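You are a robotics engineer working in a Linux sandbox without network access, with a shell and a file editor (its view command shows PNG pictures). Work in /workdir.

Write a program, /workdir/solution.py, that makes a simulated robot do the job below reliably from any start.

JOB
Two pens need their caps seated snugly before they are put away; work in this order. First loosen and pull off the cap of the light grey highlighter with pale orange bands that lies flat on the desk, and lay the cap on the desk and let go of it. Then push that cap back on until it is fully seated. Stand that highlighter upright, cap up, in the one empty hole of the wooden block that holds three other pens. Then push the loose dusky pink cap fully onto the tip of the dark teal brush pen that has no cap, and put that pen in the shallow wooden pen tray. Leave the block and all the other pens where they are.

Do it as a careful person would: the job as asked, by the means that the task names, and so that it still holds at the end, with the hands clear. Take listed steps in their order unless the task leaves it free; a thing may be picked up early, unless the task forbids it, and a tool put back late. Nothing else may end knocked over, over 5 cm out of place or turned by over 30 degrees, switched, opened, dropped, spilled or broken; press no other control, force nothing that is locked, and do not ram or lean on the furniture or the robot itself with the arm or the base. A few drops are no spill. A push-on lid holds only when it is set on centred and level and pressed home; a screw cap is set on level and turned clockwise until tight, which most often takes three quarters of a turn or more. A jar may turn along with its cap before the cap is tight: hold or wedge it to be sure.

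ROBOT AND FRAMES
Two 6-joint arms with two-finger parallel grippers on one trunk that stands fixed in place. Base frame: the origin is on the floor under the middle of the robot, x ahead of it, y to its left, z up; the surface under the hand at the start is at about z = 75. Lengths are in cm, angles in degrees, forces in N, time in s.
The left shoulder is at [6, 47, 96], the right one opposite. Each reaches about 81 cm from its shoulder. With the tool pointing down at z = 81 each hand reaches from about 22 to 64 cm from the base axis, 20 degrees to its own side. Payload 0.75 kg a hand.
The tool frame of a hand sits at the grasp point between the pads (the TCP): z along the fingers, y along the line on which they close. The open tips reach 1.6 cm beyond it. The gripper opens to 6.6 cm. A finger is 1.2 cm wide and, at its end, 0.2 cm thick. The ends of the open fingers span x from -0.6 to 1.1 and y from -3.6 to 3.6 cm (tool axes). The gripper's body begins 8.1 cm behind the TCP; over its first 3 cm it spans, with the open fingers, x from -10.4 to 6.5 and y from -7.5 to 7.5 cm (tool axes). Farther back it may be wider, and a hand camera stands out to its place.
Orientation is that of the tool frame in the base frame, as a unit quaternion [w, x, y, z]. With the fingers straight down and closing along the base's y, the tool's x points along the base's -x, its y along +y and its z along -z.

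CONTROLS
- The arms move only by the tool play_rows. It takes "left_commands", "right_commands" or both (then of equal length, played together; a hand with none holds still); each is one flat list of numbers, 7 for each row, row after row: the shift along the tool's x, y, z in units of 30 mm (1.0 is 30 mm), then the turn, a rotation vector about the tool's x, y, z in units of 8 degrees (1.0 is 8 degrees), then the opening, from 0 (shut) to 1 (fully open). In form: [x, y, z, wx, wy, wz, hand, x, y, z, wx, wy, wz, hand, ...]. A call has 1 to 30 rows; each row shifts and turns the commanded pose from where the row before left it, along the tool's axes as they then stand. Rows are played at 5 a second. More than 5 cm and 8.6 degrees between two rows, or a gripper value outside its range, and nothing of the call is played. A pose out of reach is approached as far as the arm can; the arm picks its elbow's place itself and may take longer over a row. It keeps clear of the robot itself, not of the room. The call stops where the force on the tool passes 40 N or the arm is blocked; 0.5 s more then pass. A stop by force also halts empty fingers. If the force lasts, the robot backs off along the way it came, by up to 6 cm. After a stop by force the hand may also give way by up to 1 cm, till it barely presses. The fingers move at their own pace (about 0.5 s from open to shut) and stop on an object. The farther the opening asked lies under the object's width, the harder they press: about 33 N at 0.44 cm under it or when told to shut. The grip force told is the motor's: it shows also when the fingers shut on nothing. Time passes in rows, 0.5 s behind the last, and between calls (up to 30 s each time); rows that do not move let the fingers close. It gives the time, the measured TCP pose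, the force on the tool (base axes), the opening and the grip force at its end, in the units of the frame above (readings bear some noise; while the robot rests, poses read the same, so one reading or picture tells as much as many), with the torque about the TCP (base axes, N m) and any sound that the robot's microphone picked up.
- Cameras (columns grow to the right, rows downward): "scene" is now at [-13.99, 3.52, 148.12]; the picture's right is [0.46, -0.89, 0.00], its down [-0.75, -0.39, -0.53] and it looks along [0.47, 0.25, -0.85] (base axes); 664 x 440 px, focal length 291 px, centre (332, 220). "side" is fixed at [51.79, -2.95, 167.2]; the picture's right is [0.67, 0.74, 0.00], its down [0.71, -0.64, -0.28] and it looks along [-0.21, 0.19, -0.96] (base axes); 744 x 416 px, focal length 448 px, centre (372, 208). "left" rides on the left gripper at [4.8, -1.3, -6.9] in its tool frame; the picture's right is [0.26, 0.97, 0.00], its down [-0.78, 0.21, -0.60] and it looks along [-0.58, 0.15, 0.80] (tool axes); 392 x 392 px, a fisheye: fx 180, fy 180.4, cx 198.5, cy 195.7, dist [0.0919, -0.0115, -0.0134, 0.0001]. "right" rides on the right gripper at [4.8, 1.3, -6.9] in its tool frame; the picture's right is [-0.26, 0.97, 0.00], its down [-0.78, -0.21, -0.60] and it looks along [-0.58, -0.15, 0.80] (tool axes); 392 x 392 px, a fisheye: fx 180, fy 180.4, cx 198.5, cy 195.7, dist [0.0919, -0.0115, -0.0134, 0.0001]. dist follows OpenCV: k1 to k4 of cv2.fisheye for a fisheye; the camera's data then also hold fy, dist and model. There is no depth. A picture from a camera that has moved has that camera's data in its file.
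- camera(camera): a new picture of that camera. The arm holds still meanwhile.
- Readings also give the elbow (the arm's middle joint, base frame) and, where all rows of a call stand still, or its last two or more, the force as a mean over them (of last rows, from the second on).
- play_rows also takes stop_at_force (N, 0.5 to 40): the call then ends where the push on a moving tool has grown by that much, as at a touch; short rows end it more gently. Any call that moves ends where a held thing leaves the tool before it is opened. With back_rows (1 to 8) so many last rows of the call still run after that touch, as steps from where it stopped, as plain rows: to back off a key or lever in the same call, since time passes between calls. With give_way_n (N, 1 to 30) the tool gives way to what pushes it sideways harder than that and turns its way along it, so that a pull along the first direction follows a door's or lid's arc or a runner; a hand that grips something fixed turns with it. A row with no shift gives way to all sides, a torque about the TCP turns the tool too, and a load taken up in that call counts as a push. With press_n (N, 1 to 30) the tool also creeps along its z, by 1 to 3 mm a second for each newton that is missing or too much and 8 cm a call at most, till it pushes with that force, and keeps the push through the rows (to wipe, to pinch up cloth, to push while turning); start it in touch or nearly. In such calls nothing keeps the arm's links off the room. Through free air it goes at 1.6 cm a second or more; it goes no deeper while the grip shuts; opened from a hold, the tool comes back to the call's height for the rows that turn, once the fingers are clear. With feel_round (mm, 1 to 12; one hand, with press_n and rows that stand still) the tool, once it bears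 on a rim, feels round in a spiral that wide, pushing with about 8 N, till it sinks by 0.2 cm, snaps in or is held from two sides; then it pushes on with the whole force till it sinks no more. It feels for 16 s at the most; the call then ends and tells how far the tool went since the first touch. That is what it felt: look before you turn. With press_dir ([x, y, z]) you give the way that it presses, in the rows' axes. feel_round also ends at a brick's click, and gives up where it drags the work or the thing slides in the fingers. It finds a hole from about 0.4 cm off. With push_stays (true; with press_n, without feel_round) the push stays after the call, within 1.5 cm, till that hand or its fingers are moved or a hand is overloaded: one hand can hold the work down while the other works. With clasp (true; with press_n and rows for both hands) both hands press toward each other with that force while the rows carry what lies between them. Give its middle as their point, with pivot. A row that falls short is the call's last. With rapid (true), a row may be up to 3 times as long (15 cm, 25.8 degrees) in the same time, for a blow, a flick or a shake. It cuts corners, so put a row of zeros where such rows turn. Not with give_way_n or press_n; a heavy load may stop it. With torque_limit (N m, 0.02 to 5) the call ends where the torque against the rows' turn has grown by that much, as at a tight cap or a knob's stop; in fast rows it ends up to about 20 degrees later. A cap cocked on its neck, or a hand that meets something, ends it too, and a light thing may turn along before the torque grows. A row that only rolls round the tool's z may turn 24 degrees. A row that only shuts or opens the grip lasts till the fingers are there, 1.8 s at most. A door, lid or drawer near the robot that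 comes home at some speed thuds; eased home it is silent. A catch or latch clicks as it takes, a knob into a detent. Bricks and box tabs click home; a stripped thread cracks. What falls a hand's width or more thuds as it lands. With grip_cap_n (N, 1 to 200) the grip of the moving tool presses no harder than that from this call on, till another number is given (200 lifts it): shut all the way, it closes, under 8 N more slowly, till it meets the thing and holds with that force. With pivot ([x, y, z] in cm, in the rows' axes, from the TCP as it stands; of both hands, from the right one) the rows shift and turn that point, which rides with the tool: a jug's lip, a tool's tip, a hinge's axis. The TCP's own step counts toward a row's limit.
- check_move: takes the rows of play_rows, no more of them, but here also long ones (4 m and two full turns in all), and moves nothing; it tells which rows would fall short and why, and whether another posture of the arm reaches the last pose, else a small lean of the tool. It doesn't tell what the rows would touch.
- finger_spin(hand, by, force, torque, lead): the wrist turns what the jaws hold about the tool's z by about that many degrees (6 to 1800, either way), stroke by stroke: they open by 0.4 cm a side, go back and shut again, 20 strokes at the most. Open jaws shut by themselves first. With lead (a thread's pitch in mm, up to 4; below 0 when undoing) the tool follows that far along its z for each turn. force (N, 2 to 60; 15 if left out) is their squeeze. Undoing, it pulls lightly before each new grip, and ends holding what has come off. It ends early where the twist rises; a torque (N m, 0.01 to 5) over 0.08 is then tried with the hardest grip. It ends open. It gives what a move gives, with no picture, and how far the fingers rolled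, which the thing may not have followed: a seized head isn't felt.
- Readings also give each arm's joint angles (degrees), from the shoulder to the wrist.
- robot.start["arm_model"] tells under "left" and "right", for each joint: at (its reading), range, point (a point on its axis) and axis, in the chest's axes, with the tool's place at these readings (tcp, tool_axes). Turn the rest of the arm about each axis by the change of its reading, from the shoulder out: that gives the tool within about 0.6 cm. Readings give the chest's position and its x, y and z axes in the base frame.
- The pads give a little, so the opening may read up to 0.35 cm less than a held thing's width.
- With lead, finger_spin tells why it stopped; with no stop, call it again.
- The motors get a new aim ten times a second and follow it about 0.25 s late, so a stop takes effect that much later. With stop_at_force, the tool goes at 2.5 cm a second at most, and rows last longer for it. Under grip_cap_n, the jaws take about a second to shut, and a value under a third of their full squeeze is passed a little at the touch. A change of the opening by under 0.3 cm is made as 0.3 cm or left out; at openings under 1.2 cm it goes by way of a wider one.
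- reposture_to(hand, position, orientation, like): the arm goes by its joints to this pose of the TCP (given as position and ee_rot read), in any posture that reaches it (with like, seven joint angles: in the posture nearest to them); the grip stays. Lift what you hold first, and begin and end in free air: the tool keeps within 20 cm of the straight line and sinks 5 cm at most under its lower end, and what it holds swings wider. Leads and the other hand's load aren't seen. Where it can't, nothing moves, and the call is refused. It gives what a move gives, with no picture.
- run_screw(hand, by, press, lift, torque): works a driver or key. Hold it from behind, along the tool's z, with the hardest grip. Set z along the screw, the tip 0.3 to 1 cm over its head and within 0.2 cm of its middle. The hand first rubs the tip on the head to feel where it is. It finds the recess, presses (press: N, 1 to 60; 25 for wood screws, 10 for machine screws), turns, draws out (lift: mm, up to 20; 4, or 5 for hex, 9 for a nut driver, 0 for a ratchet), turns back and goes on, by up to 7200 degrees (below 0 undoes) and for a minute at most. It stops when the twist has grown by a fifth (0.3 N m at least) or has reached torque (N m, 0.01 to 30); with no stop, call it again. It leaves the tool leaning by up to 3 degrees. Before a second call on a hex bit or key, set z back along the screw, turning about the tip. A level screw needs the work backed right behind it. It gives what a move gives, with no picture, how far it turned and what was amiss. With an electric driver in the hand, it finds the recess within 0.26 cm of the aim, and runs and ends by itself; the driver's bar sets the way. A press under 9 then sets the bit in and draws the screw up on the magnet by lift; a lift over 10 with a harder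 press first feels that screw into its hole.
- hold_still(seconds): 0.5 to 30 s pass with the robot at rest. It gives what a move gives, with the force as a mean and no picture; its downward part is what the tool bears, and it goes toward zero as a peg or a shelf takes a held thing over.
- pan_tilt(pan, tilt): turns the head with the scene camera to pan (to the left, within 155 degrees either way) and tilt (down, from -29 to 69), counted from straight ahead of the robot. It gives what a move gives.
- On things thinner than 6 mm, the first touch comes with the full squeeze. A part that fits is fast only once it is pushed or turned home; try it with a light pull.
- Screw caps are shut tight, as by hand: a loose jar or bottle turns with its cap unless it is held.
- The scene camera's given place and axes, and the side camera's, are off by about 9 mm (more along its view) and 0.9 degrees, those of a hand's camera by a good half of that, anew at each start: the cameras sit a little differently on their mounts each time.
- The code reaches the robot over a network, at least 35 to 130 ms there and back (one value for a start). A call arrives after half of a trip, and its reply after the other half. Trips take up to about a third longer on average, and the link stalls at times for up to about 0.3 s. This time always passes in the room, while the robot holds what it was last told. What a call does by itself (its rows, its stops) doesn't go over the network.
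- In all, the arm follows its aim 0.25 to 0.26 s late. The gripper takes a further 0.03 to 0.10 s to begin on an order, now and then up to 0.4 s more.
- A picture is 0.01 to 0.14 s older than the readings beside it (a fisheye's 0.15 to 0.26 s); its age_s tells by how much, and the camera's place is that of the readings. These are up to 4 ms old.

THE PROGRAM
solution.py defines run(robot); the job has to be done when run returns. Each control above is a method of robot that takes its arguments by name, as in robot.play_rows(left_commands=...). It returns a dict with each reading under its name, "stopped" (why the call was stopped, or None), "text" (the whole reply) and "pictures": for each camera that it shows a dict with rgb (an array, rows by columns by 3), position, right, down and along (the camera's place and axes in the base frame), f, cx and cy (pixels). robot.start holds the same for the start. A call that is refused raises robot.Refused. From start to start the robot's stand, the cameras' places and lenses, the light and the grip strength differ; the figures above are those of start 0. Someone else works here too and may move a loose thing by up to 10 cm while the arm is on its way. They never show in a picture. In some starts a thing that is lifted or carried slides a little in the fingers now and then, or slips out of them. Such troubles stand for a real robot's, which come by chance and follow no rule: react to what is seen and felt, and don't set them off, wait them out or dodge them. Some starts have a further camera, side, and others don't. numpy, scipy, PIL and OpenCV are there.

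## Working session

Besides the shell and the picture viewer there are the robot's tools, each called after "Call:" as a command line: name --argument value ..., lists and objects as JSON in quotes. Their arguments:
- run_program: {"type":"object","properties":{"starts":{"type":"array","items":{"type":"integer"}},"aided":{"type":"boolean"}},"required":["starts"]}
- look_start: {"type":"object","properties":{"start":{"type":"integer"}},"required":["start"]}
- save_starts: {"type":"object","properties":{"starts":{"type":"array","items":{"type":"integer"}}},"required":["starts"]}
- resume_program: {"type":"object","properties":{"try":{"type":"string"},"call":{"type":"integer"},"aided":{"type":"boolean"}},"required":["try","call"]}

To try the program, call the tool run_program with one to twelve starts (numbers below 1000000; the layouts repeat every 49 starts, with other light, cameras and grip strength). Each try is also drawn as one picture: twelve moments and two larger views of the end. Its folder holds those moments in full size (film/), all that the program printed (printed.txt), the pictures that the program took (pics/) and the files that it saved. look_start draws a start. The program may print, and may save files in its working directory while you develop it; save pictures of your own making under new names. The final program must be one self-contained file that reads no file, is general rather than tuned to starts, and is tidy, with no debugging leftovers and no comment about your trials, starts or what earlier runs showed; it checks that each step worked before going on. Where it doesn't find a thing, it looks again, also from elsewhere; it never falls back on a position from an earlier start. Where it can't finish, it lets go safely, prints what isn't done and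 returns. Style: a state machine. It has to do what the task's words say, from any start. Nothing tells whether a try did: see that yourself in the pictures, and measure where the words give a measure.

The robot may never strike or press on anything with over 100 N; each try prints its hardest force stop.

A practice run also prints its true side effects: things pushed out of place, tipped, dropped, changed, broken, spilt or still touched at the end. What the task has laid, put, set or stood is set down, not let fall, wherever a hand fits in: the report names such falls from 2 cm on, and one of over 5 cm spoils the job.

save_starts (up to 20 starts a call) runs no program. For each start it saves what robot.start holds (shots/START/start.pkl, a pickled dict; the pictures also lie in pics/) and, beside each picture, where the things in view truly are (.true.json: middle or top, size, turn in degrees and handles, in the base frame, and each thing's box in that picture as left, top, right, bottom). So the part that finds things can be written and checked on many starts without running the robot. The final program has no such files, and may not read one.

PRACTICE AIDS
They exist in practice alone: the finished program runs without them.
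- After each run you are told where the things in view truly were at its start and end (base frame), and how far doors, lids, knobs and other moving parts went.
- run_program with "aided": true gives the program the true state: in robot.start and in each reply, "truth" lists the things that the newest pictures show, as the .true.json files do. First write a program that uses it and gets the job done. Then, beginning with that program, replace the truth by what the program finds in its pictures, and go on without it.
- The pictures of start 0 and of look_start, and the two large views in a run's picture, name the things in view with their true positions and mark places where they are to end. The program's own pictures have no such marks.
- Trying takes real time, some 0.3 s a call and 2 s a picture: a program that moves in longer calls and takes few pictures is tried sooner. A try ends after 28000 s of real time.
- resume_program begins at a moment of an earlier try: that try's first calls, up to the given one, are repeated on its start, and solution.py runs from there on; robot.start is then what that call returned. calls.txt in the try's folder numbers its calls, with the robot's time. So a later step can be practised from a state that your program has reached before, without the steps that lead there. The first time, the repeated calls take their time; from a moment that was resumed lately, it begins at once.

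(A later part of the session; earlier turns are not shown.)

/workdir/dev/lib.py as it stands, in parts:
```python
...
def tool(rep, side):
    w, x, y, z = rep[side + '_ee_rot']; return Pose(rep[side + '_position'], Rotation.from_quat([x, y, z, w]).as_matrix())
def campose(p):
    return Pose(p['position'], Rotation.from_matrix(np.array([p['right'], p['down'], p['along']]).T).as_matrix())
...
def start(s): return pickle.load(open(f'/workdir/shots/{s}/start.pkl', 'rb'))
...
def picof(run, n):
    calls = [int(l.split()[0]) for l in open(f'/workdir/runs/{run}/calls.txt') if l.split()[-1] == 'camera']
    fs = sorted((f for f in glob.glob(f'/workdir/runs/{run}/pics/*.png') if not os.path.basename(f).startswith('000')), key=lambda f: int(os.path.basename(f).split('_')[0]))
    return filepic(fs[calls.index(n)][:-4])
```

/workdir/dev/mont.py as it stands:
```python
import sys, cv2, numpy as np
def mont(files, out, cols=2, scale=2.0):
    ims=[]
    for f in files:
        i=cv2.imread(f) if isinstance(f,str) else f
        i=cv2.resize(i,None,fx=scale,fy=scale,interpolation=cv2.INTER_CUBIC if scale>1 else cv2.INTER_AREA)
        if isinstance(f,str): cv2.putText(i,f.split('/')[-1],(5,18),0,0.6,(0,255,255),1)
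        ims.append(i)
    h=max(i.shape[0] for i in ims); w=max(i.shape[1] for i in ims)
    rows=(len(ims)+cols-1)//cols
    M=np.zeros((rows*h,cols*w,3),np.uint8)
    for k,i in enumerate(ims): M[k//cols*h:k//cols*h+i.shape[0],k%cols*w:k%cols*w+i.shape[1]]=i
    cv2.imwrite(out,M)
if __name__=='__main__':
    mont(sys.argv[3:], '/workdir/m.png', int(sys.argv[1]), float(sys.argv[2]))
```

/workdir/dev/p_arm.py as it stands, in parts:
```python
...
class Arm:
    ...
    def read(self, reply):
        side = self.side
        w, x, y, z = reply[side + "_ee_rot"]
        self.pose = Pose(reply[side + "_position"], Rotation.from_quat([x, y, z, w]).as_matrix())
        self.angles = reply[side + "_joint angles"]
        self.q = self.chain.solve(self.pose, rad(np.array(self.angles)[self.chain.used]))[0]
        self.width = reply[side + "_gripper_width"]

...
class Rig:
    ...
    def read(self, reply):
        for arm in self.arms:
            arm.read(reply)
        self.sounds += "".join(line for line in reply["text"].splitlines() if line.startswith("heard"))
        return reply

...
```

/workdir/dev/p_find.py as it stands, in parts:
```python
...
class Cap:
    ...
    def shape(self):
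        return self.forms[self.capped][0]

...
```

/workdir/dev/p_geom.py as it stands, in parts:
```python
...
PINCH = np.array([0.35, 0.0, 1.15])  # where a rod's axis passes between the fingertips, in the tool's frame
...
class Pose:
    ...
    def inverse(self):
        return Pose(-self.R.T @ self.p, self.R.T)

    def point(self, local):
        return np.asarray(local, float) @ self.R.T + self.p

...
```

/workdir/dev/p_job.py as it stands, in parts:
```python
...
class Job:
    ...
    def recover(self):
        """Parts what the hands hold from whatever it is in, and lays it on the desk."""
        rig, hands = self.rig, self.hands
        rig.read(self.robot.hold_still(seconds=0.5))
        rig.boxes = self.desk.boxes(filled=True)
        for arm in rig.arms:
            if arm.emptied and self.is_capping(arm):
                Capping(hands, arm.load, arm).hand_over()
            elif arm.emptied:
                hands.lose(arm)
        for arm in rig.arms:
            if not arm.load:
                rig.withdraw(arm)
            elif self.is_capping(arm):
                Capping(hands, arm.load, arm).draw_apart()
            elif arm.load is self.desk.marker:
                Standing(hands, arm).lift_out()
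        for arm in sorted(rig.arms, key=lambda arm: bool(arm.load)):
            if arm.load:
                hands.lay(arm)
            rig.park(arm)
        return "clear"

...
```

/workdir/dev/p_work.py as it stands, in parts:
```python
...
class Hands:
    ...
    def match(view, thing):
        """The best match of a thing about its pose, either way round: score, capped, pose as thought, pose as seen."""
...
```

View /workdir/m.png

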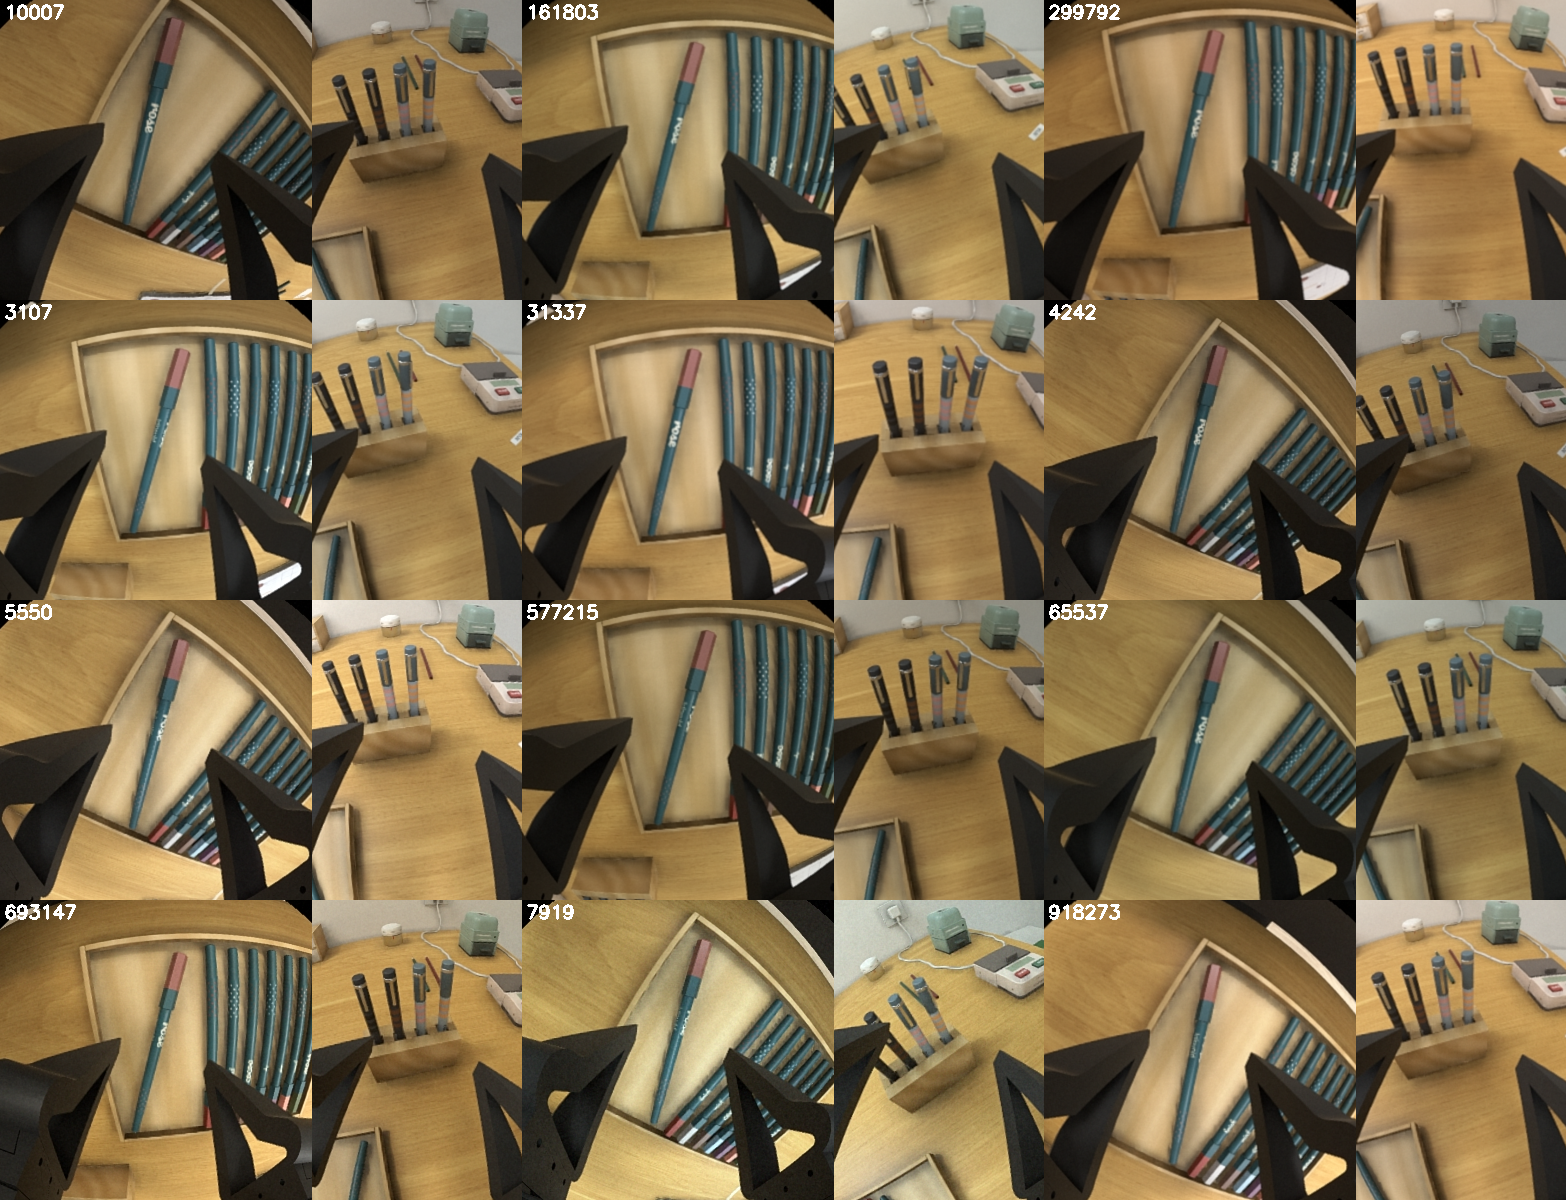

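```bash
cd /workdir/dev; cat > t32.py <<'E'
from lib import *
run = sys.argv[1]
C = [l.split() for l in open(f'/workdir/runs/{run}/calls.txt')]
h = [int(c[0]) for c in C if c[-1] == 'hold_still'][0]
cams = [int(c[0]) for c in C if c[-1] == 'camera']
sel = [n for n in cams if n < h][-int(sys.argv[2]):] + [n for n in cams if n > h][:int(sys.argv[3])]
print('recover at', h, sel)
ims = []
for n in sel:
    im = np.ascontiguousarray(picof(run, n)['rgb'][..., ::-1]); im = cv2.resize(im[0:260, 70:330] if im.shape[1] == 392 else im, (390, 390), interpolation=cv2.INTER_CUBIC)
    cv2.putText(im, str(n), (4, 20), 0, .7, (255, 255, 255), 2); ims.append(im)
while len(ims) % 4: ims.append(np.zeros_like(ims[0]))
cv2.imwrite(sys.argv[4], np.vstack([np.hstack(ims[k:k + 4]) for k in range(0, len(ims), 4)]))
E
python t32.py 037_start4242 10 2 /workdir/m.png; python t32.py 037_start918273 6 2 /workdir/m2.png; awk '$4=="camera"{printf "%s@%d ", $1, $2} $4=="hold_still"{printf "[REC %s] ", $1}' ../runs/037_start918273/calls.txt | tail -c 1100
```

```text
recover at 137 [102, 103, 107, 108, 112, 113, 117, 118, 122, 123, 157, 175]
recover at 382 [364, 365, 369, 370, 373, 374, 402, 405]
8 128@278 131@282 132@282 136@290 137@290 139@292 140@292 143@297 144@297 147@301 148@301 150@303 151@303 155@309 156@309 160@317 161@317 164@322 165@322 169@328 170@328 174@334 175@334 179@340 180@340 182@343 183@343 185@345 186@345 190@353 191@353 194@357 195@357 198@362 199@362 203@368 204@368 207@372 208@372 211@377 212@377 216@384 217@384 224@390 225@390 245@438 248@449 252@456 255@460 261@470 265@481 268@491 269@491 272@497 273@498 276@503 277@503 279@507 280@507 282@511 283@511 285@515 286@515 290@522 295@539 299@554 303@560 306@565 312@575 316@587 320@594 324@600 331@611 339@649 340@649 344@656 345@656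 349@662 350@662 354@668 355@668 359@675 360@675 364@681 365@682 369@688 370@688 373@693 374@693 [REC 382] 402@758 405@766 407@775 410@780 413@784 420@796 437@839 442@858 446@865 450@872 456@882 459@892 464@910 465@910 469@917 470@917 474@924 475@924 478@928 479@928 488@941 489@941 493@948 494@948 498@954 499@954 503@961 504@961 507@965 508@965 512@972 513@972 516@977 517@977 521@984 522@984 530@992 531@992 541@1026 544@1033 547@1040 549@1043 561@1065 564@1075 568@1090 569@1091 
```

View /workdir/m.png

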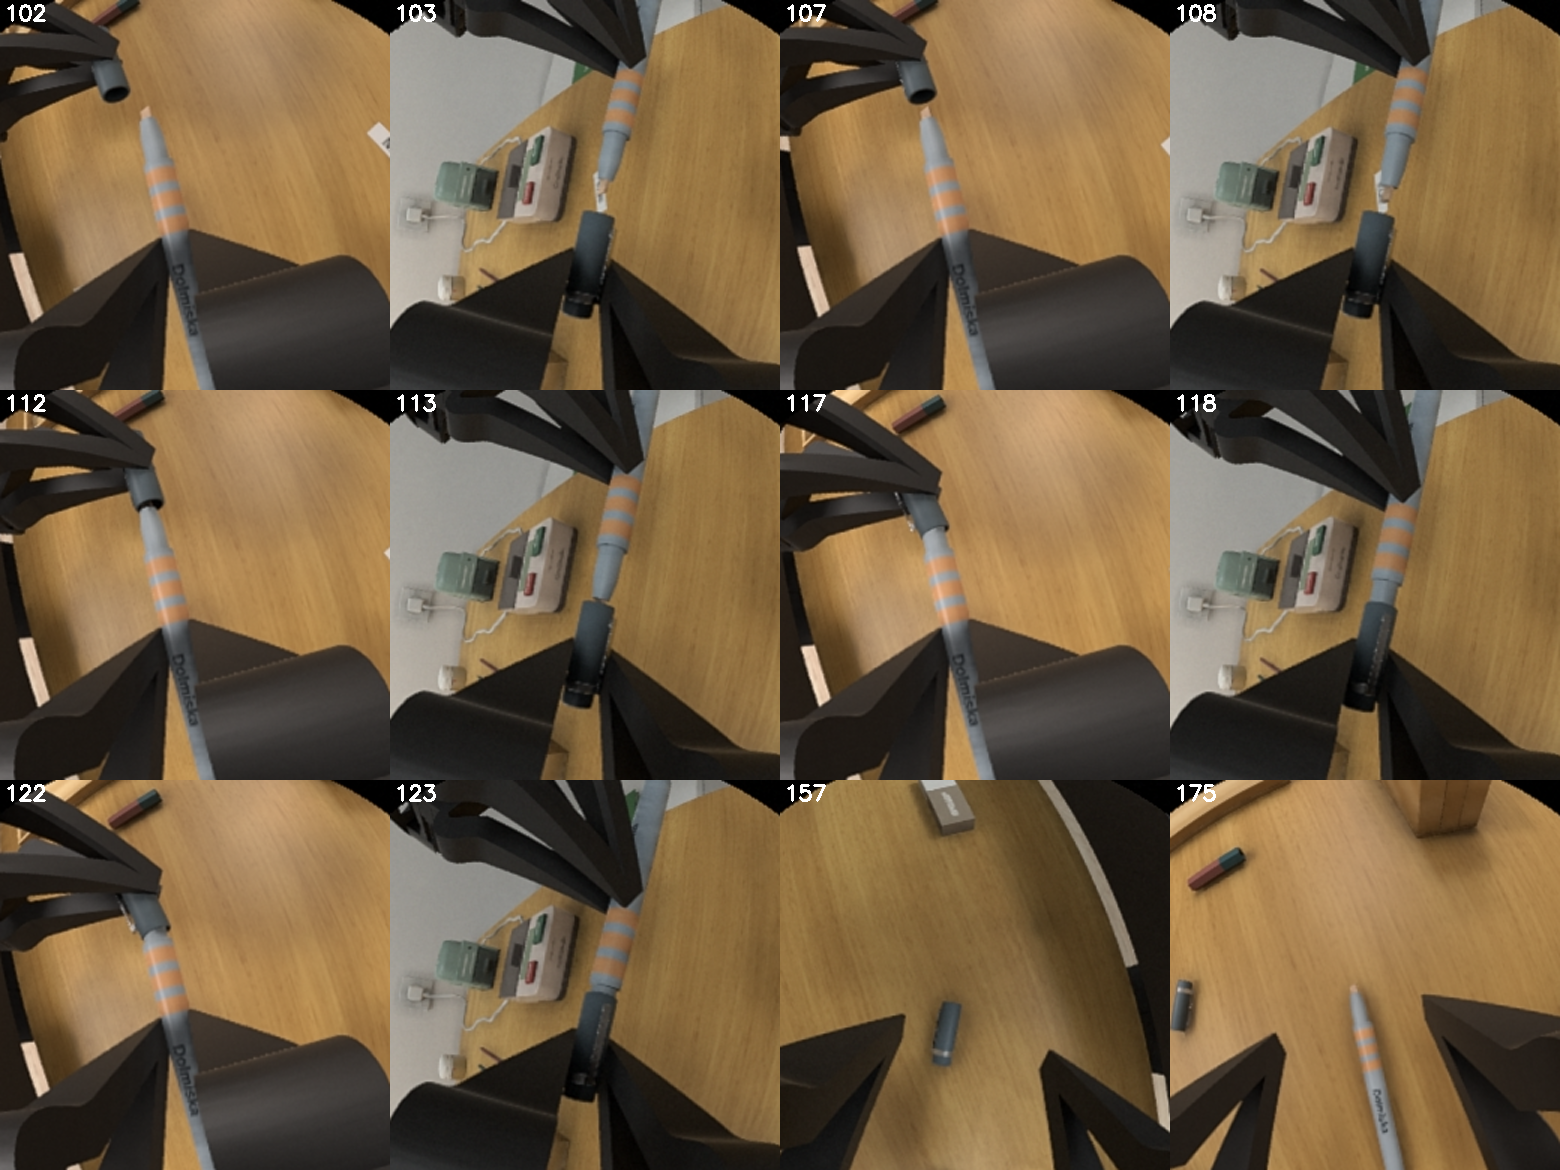

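View /workdir/m2.png

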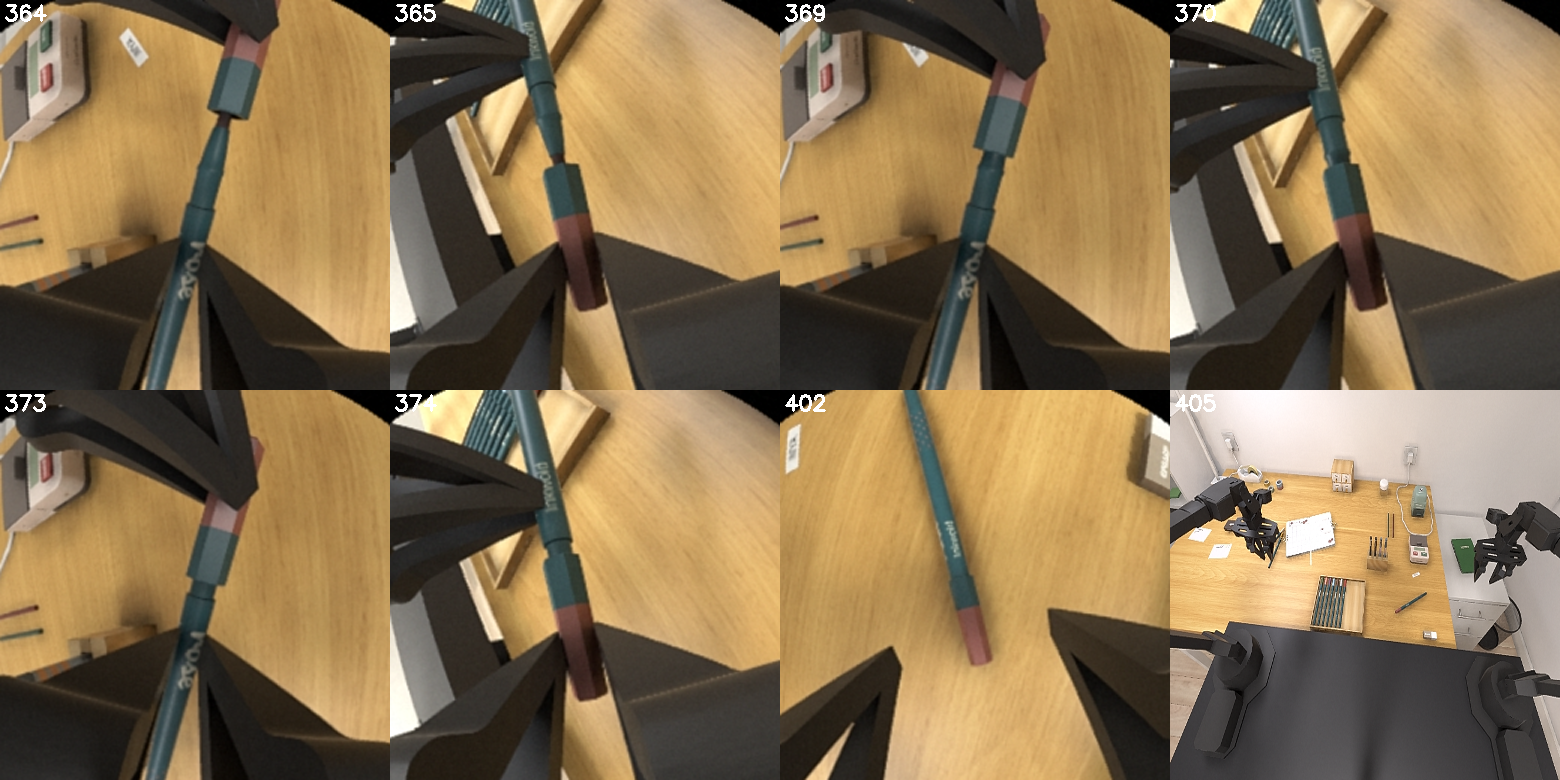

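```bash
cd /workdir/dev; cat > t33.py <<'E'
import glob, re, os
rows = []
for d in sorted(glob.glob('/workdir/runs/03[0-9]*') + glob.glob('/workdir/runs/02[67]*')):
    if not os.path.exists(d + '/log.txt'): continue
    state = ''; pin = None; moves = []; hold = None; wait = False
    for l in open(d + '/log.txt'):
        if l.startswith('=='): state = l.split()[1]
        if state != 'cap_brush': continue
        m = re.match(r"  pinch brush pen left ([-\d.]+) hold at ([-\d.]+) y .* lean ([-\d.]+) .* roll ([-\d]+)", l)
        if m: pin = m.groups(); moves = []; wait = True
        m = re.match(r"   move \d+ l err \[(.*?)\] .* at \[(.*)\]", l)
        if m and wait: moves.append((float(m[1].split()[2]), float(m[2].split()[2]), float(m[2].split()[0])))
        m = re.match(r"      l w ([\d.]+) bias .* hold at ([-\d.]+) y ([-\d.]+) deep ([-\d.]+) lean ([-\d.]+) yaw ([-\d.]+)", l)
        if m:
            hold = m.groups()
            if wait: first = hold; low = moves[-2]; wait = False
        if pin and ('snap' in l or 'slipped' in l):
            rows.append((float(hold[0]), os.path.basename(d), 'SLIP' if 'slipped' in l else 'ok', 'ease/at/lean/roll', *pin, 'low', low, 'first w', first[0], 'deep', first[3], 'last', *hold)); pin = None
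for r in sorted(rows): print(*r)
E
python t33.py | cut -c1-170
```

```text
0.79 033_start255 SLIP ease/at/lean/roll 6.8 -2.20 10.0 18 low (0.73, 76.14, 51.61) first w 0.88 deep 0.24 last 0.79 -2.61 -0.06 0.25 14.3 -0.5
0.87 030_start31 ok ease/at/lean/roll 10.1 -2.20 10.0 10 low (0.51, 75.91, 52.57) first w 0.88 deep 0.15 last 0.87 -2.74 -0.04 0.22 13.0 0.4
0.87 033_start53 ok ease/at/lean/roll 10.0 -2.20 10.0 10 low (0.37, 75.77, 51.58) first w 0.87 deep 0.11 last 0.87 -2.64 -0.02 0.12 10.4 0.5
0.88 027_start27 ok ease/at/lean/roll 4.3 -1.60 10.0 18 low (0.74, 76.15, 51.69) first w 0.88 deep 0.16 last 0.88 -1.79 -0.02 0.17 12.0 -0.2
0.88 027_start28 ok ease/at/lean/roll 14.1 -2.20 10.0 0 low (0.53, 75.93, 50.98) first w 0.88 deep 0.15 last 0.88 -2.60 -0.01 0.18 9.9 0.1
0.88 030_start36 ok ease/at/lean/roll 13.2 -2.20 10.0 0 low (0.37, 75.77, 52.03) first w 0.88 deep 0.12 last 0.88 -2.54 0.00 0.16 10.1 0.1
0.88 032_start1480 ok ease/at/lean/roll 1.1 -1.60 10.0 18 low (0.9, 76.3, 52.26) first w 0.89 deep 0.22 last 0.88 -1.82 -0.08 0.20 10.4 0.3
0.88 033_start1480 ok ease/at/lean/roll 2.4 -1.60 10.0 18 low (0.87, 76.28, 52.29) first w 0.88 deep 0.25 last 0.88 -2.08 -0.09 0.21 10.7 0.6
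0.88 033_start43 SLIP ease/at/lean/roll 10.9 -1.60 10.0 0 low (0.41, 75.81, 51.23) first w 0.88 deep 0.10 last 0.88 -1.79 -0.01 0.10 9.1 -0.3
0.88 033_start43 ok ease/at/lean/roll 17.4 -2.20 28.0 0 low (0.3, 75.7, 38.89) first w 0.88 deep 0.13 last 0.88 -2.64 -0.02 0.08 24.6 0.9
0.88 033_start44 ok ease/at/lean/roll 14.0 -2.20 10.0 0 low (0.32, 75.71, 50.5) first w 0.88 deep 0.11 last 0.88 -2.59 0.01 0.16 8.8 -0.2
0.88 033_start52 ok ease/at/lean/roll 15.5 -2.20 20.0 0 low (0.5, 75.9, 51.29) first w 0.88 deep 0.19 last 0.88 -2.78 -0.03 0.16 19.5 0.6
0.88 034_start255 ok ease/at/lean/roll 6.4 -2.20 10.0 18 low (0.7, 76.1, 51.78) first w 0.88 deep 0.20 last 0.88 -2.76 -0.04 0.21 10.6 0.3
0.88 034_start44 ok ease/at/lean/roll 13.9 -2.20 10.0 0 low (0.29, 75.69, 50.51) first w 0.88 deep 0.06 last 0.88 -2.67 0.01 0.18 11.3 -0.1
0.88 035_start58 ok ease/at/lean/roll 13.2 -2.20 10.0 0 low (0.46, 75.87, 53.1) first w 0.88 deep 0.10 last 0.88 -2.45 -0.01 0.20 12.0 0.2
0.88 035_start59 ok ease/at/lean/roll 7.5 -1.60 10.0 10 low (0.76, 76.16, 51.54) first w 0.88 deep 0.20 last 0.88 -2.20 -0.03 0.23 9.0 -0.0
0.89 027_start23 ok ease/at/lean/roll 13.2 -2.20 10.0 0 low (0.5, 75.9, 51.98) first w 0.89 deep 0.10 last 0.89 -2.41 -0.01 0.11 9.6 -0.3
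0.89 027_start30 ok ease/at/lean/roll 14.2 -2.20 10.0 0 low (0.36, 75.76, 50.78) first w 0.89 deep 0.10 last 0.89 -2.94 0.01 0.20 7.1 0.7
0.89 030_start32 ok ease/at/lean/roll 7.7 -2.20 10.0 10 low (0.45, 75.86, 52.77) first w 0.89 deep 0.12 last 0.89 -2.31 -0.02 0.08 9.4 -0.1
0.89 030_start33 ok ease/at/lean/roll 12.0 -2.20 10.0 0 low (0.42, 75.82, 51.97) first w 0.89 deep 0.13 last 0.89 -2.29 -0.02 0.17 12.6 0.2
0.89 030_start34 ok ease/at/lean/roll 9.0 -2.20 10.0 10 low (0.38, 75.78, 52.74) first w 0.88 deep 0.12 last 0.89 -2.93 0.01 0.18 10.8 0.3
0.89 030_start38 ok ease/at/lean/roll 13.5 -2.20 10.0 0 low (0.23, 75.63, 51.16) first w 0.89 deep 0.07 last 0.89 -2.60 -0.00 0.19 11.3 0.2
0.89 033_start41 ok ease/at/lean/roll 13.3 -2.20 10.0 0 low (0.29, 75.69, 51.58) first w 0.89 deep 0.07 last 0.89 -2.70 0.00 0.15 10.4 -0.1
0.89 033_start47 ok ease/at/lean/roll 9.4 -2.20 10.0 10 low (0.45, 75.86, 52.52) first w 0.88 deep 0.13 last 0.89 -2.73 -0.01 0.20 11.3 0.5
0.89 034_start43 ok ease/at/lean/roll 10.8 -1.60 10.0 0 low (0.29, 75.69, 51.2) first w 0.89 deep 0.03 last 0.89 -1.94 0.01 0.14 11.2 0.0
0.89 034_start56 ok ease/at/lean/roll 9.4 -2.20 10.0 10 low (0.77, 76.17, 51.74) first w 0.89 deep 0.17 last 0.89 -2.57 -0.00 0.21 12.5 0.0
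0.89 035_start60 ok ease/at/lean/roll 9.9 -2.20 10.0 10 low (0.72, 76.12, 53.19) first w 0.89 deep 0.18 last 0.89 -2.78 -0.01 0.24 9.8 0.0
0.89 035_start63 ok ease/at/lean/roll 17.9 -2.20 28.0 0 low (0.25, 75.65, 35.28) first w 0.89 deep 0.11 last 0.89 -2.63 0.01 0.19 29.3 0.9
0.9 027_start14 ok ease/at/lean/roll 11.7 -2.20 10.0 0 low (0.44, 75.84, 51.26) first w 0.9 deep 0.12 last 0.9 -2.64 0.01 0.24 11.6 0.0
0.9 027_start26 ok ease/at/lean/roll 9.0 -2.20 10.0 10 low (0.64, 76.04, 52.97) first w 0.9 deep 0.16 last 0.9 -3.00 0.02 0.28 11.6 0.8
0.9 030_start35 ok ease/at/lean/roll 13.9 -2.20 10.0 0 low (0.31, 75.71, 51.13) first w 0.9 deep 0.08 last 0.9 -2.24 -0.00 0.14 11.4 0.2
0.9 032_start255 ok ease/at/lean/roll 6.9 -2.20 10.0 18 low (0.76, 76.16, 51.49) first w 0.88 deep 0.19 last 0.9 -2.51 0.00 0.15 14.0 -0.2
0.9 032_start39 ok ease/at/lean/roll 13.4 -2.20 10.0 0 low (0.02, 75.42, 51.56) first w 0.9 deep 0.03 last 0.9 -2.45 0.01 0.02 8.8 -0.2
0.9 033_start1480 ok ease/at/lean/roll 11.9 -2.20 28.0 -10 low (0.73, 76.28, 28.94) first w 0.9 deep 0.42 last 0.9 -2.65 -0.03 0.15 25.3 -0.1
0.9 033_start255 ok ease/at/lean/roll 13.0 -2.20 28.0 0 low (0.51, 76.05, 33.08) first w 0.9 deep 0.05 last 0.9 -1.94 -0.01 0.13 29.2 0.2
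0.9 033_start35 ok ease/at/lean/roll 13.9 -2.20 10.0 0 low (0.23, 75.63, 51.25) first w 0.9 deep 0.07 last 0.9 -2.43 -0.00 0.10 11.6 0.1
0.9 033_start39 ok ease/at/lean/roll 13.4 -2.20 10.0 0 low (0.23, 75.63, 51.55) first w 0.9 deep 0.04 last 0.9 -2.36 0.01 0.04 9.6 0.0
0.9 033_start40 ok ease/at/lean/roll 11.5 -2.20 10.0 0 low (0.51, 75.92, 52.0) first w 0.9 deep 0.07 last 0.9 -2.11 -0.01 0.02 9.5 0.0
0.9 033_start46 ok ease/at/lean/roll 14.1 -2.20 10.0 0 low (0.39, 75.79, 50.79) first w 0.9 deep 0.11 last 0.9 -2.52 -0.00 0.14 8.1 -0.1
0.9 034_start1480 ok ease/at/lean/roll 2.4 -1.60 10.0 18 low (0.85, 76.26, 52.0) first w 0.9 deep 0.24 last 0.9 -1.80 -0.07 0.18 10.0 0.2
0.9 034_start39 ok ease/at/lean/roll 13.4 -2.20 10.0 0 low (0.08, 75.48, 51.44) first w 0.9 deep 0.05 last 0.9 -2.46 0.03 0.08 9.5 -0.5
0.9 034_start55 ok ease/at/lean/roll 14.4 -2.20 10.0 0 low (0.48, 75.88, 51.71) first w 0.9 deep 0.17 last 0.9 -2.29 -0.02 0.27 11.6 -0.2
0.9 035_start54 ok ease/at/lean/roll 14.4 -2.20 10.0 0 low (0.34, 75.73, 50.63) first w 0.9 deep 0.06 last 0.9 -2.44 0.03 0.13 11.4 0.2
0.9 035_start61 ok ease/at/lean/roll 14.4 -2.20 10.0 0 low (0.47, 75.87, 51.66) first w 0.9 deep 0.18 last 0.9 -2.40 -0.02 0.20 10.7 -0.2
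0.91 030_start37 ok ease/at/lean/roll 13.4 -2.20 10.0 0 low (0.3, 75.7, 51.53) first w 0.91 deep 0.06 last 0.91 -2.62 0.01 0.15 11.3 0.3
0.91 035_start57 ok ease/at/lean/roll 13.1 -2.20 10.0 0 low (0.32, 75.72, 51.37) first w 0.91 deep 0.06 last 0.91 -2.52 0.00 0.15 11.9 0.2
0.91 035_start62 ok ease/at/lean/roll 8.9 -2.20 10.0 10 low (0.52, 75.92, 51.58) first w 0.91 deep 0.13 last 0.91 -2.75 -0.01 0.17 10.7 0.1
```

```bash
cd /workdir/dev; cat > t34.py <<'E'
from lib import *
st = start(0); nominal = tool(st, 'left').inverse() * campose(st['pictures']['left'])
for d in sorted(glob.glob('/workdir/runs/03[167]*')):
    fs = sorted(glob.glob(d + '/pics/*_left.json'), key=lambda f: int(os.path.basename(f).split('_')[0]))
    low = []
    for f in fs:
        h = campose(json.load(open(f))) * nominal.inverse(); p = h.point(PINCH)
        if p[0] > 47 and p[2] < 78: low.append((p, np.degrees(np.arcsin(h.R[2, 1]))))
    print(os.path.basename(d), *(f'{p} roll {r:.0f}' for p, r in low[:1]), 'SLIP' * ('slipped' in open(d + '/printed.txt').read()))
E
python t34.py | awk '{print $(NF>0?1:1), $0}' | cut -d' ' -f2- | sort -t'l' -k3 -n | column -c 200
```

```text
bash: column: command not found
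```

```bash
cd /workdir/dev; python t34.py | sed 's/_start/ /' | paste - - | cut -c1-140
```

```text
031 103 [51.33 18.49 76.92] roll -17 	031 1480 [50.47 13.78 76.56] roll -17 SLIP
031 255 [51.12 13.54 76.53] roll -16 SLIP	031 314159 [50.74 18.25 77.01] roll 1 
031 39 [51.23 17.19 76.7 ] roll -1 	031 42 [51.24 17.38 76.26] roll -1 
031 45 [51.14 18.   77.  ] roll -1 	031 48 [51.01 17.66 76.93] roll -0 
031 500004 [50.98 17.25 76.37] roll -2 	031 6021 [51.08 17.89 76.71] roll 1 
031 70007 [51.12 18.83 76.28] roll -8 	031 999983 [51.13 17.93 76.63] roll -3 
036 123456 [51.01 13.48 76.69] roll -10 	036 13377 [51.28 23.78 76.57] roll 0 
036 2001 [51.32 17.74 76.97] roll 1 	036 2002 [51.3  17.22 76.58] roll 1 
036 2003 [51.52 17.82 77.72] roll -2 	036 24816 [51.27 13.35 76.63] roll -9 
036 271828 [51.16 13.2  76.97] roll -17 	036 414213 [51.28 13.35 76.28] roll -17 
036 48151 [51.63 17.56 77.38] roll -10 	036 662607 [51.31 17.54 76.76] roll -0 
036 867530 [51.38 18.01 76.7 ] roll 1 	036 90210 [51.13 13.4  76.65] roll -17 
037 10007 [51.27 17.9  76.88] roll -0 	037 161803 [50.47 18.23 76.76] roll 2 
037 299792 [51.44 13.52 76.67] roll -9 	037 3107 [50.97 18.19 77.44] roll 0 
037 31337 [51.31 18.21 76.16] roll -9 	037 4242 [51.25 17.91 76.88] roll -9 
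037 5550 [51.55 13.53 77.2 ] roll -11 	037 577215 [51.29 18.1  76.49] roll -0 
037 65537 [51.14 22.97 76.51] roll 0 	037 693147 [51.73 17.31 76.41] roll -1 
037 7919 [51.56 17.72 77.32] roll -11 	037 918273 [50.79 13.55 76.96] roll -19 SLIP
```

```bash
cd /workdir/runs; grep -hE "^  pinch" 02[5-7]*/log.txt 03*/log.txt | sed -E 's/pinch (.*) (left|right) [-0-9.]+ hold at ([-0-9.]+) .* roll ([-0-9]+)/\1 \2 roll \4/' | sort | uniq -c; cat ../dev/t28.py
```

```text
      1   brush pen left roll -10
     36   brush pen left roll 0
     11   brush pen left roll 10
      7   brush pen left roll 18
      1   brush pen right roll 0
     61   highlighter right roll 0
     30   highlighter right roll 10
      1   highlighter right roll 18
     46   highlighter's cap left roll 0
      3   pink cap left roll 0
      1   pink cap right roll -10
     45   pink cap right roll 0
from lib import *
from types import SimpleNamespace as NS
st = start(5)
class R: start = st
desk = Desk(); 
for s in (-10, -5, 0):
    desk.block.pose = level((52, 8 + s, 80.8), 90); desk.hole = -3.9; desk.tray.pose = level((33, 26 + s, 76.6), 0)
    rig = Rig(R, desk.boxes(True)); h = Hands(rig, desk)
    for name, arm, thing, y, x0 in (('brush', rig.left, desk.brush, 23 + s, 54), ('marker', rig.right, desk.marker, -3 + s, 54.2)):
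        out = []
        for dx in (-3, -1.5, 0, 1.5, 3):
            thing.pose = slid(level((x0 + dx, y, 75.5), 180 * (name == "brush")), -(thing.forms[False][0].centre[0]))
            p = h.plan_pick(arm, thing.pose, thing.grasp)
            if p.hold:
                m = [round(arm.chain.margin(arm.chain.posture(h.over(thing, p, a)))) for a in (0, 8)]
                out.append(f"{p.hold.local(PINCH)[0]:.1f}/{np.degrees(np.arcsin(abs(p.hold.R[2,0]))):.0f}/{p.roll} m{m}")
            else: out.append('none')
        print(s, name, out)
```

```bash
cd /workdir; cmp solution.py dev/final_v2.py && echo same; wc -l solution.py; ls dev | head -100
```

```text
same
1970 solution.py
an1.py
an10.py
an11.py
an2.py
an3.py
an4.py
an5.py
an6.py
an7.py
an8.py
an9.py
bak1
bak2
bak3
bak4
bak5
base.py
build.sh
cmp.py
dbg.py
e1.py
e2.py
e3.py
e4.py
e5.py
e6.py
e7.py
ed.py
endm.py
final_v1.py
final_v2.py
fing.pkl
fing.py
fing2.py
fing3.py
it.sh
kin.py
lib.py
mont.py
old_see.py
old_shape.py
p_arm.py
p_cap.py
p_find.py
p_geom.py
p_job.py
p_put.py
p_see.py
p_shape.py
p_work.py
rp.py
rp2.py
see.py
shifts.json
sm.sh
t1.py
t10.py
t11.py
t12.py
t13.py
t14.py
t15.py
t16.py
t17.py
t18.py
t19.py
t2.out
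t2.py
t20.py
t21.py
t22.py
t23.py
t24.py
t24_v1.txt
t24_v2.txt
t25.py
t26.py
t27.py
t28.py
t29.py
t3.py
t30.py
t31.py
t32.py
t33.py
t34.py
t4.py
t5.py
t6.py
t7.py
t8.out
t8.py
t9.py
unused.py
v1.py
v2.py
x1.py
x2.py
x3.py
x4.py
```

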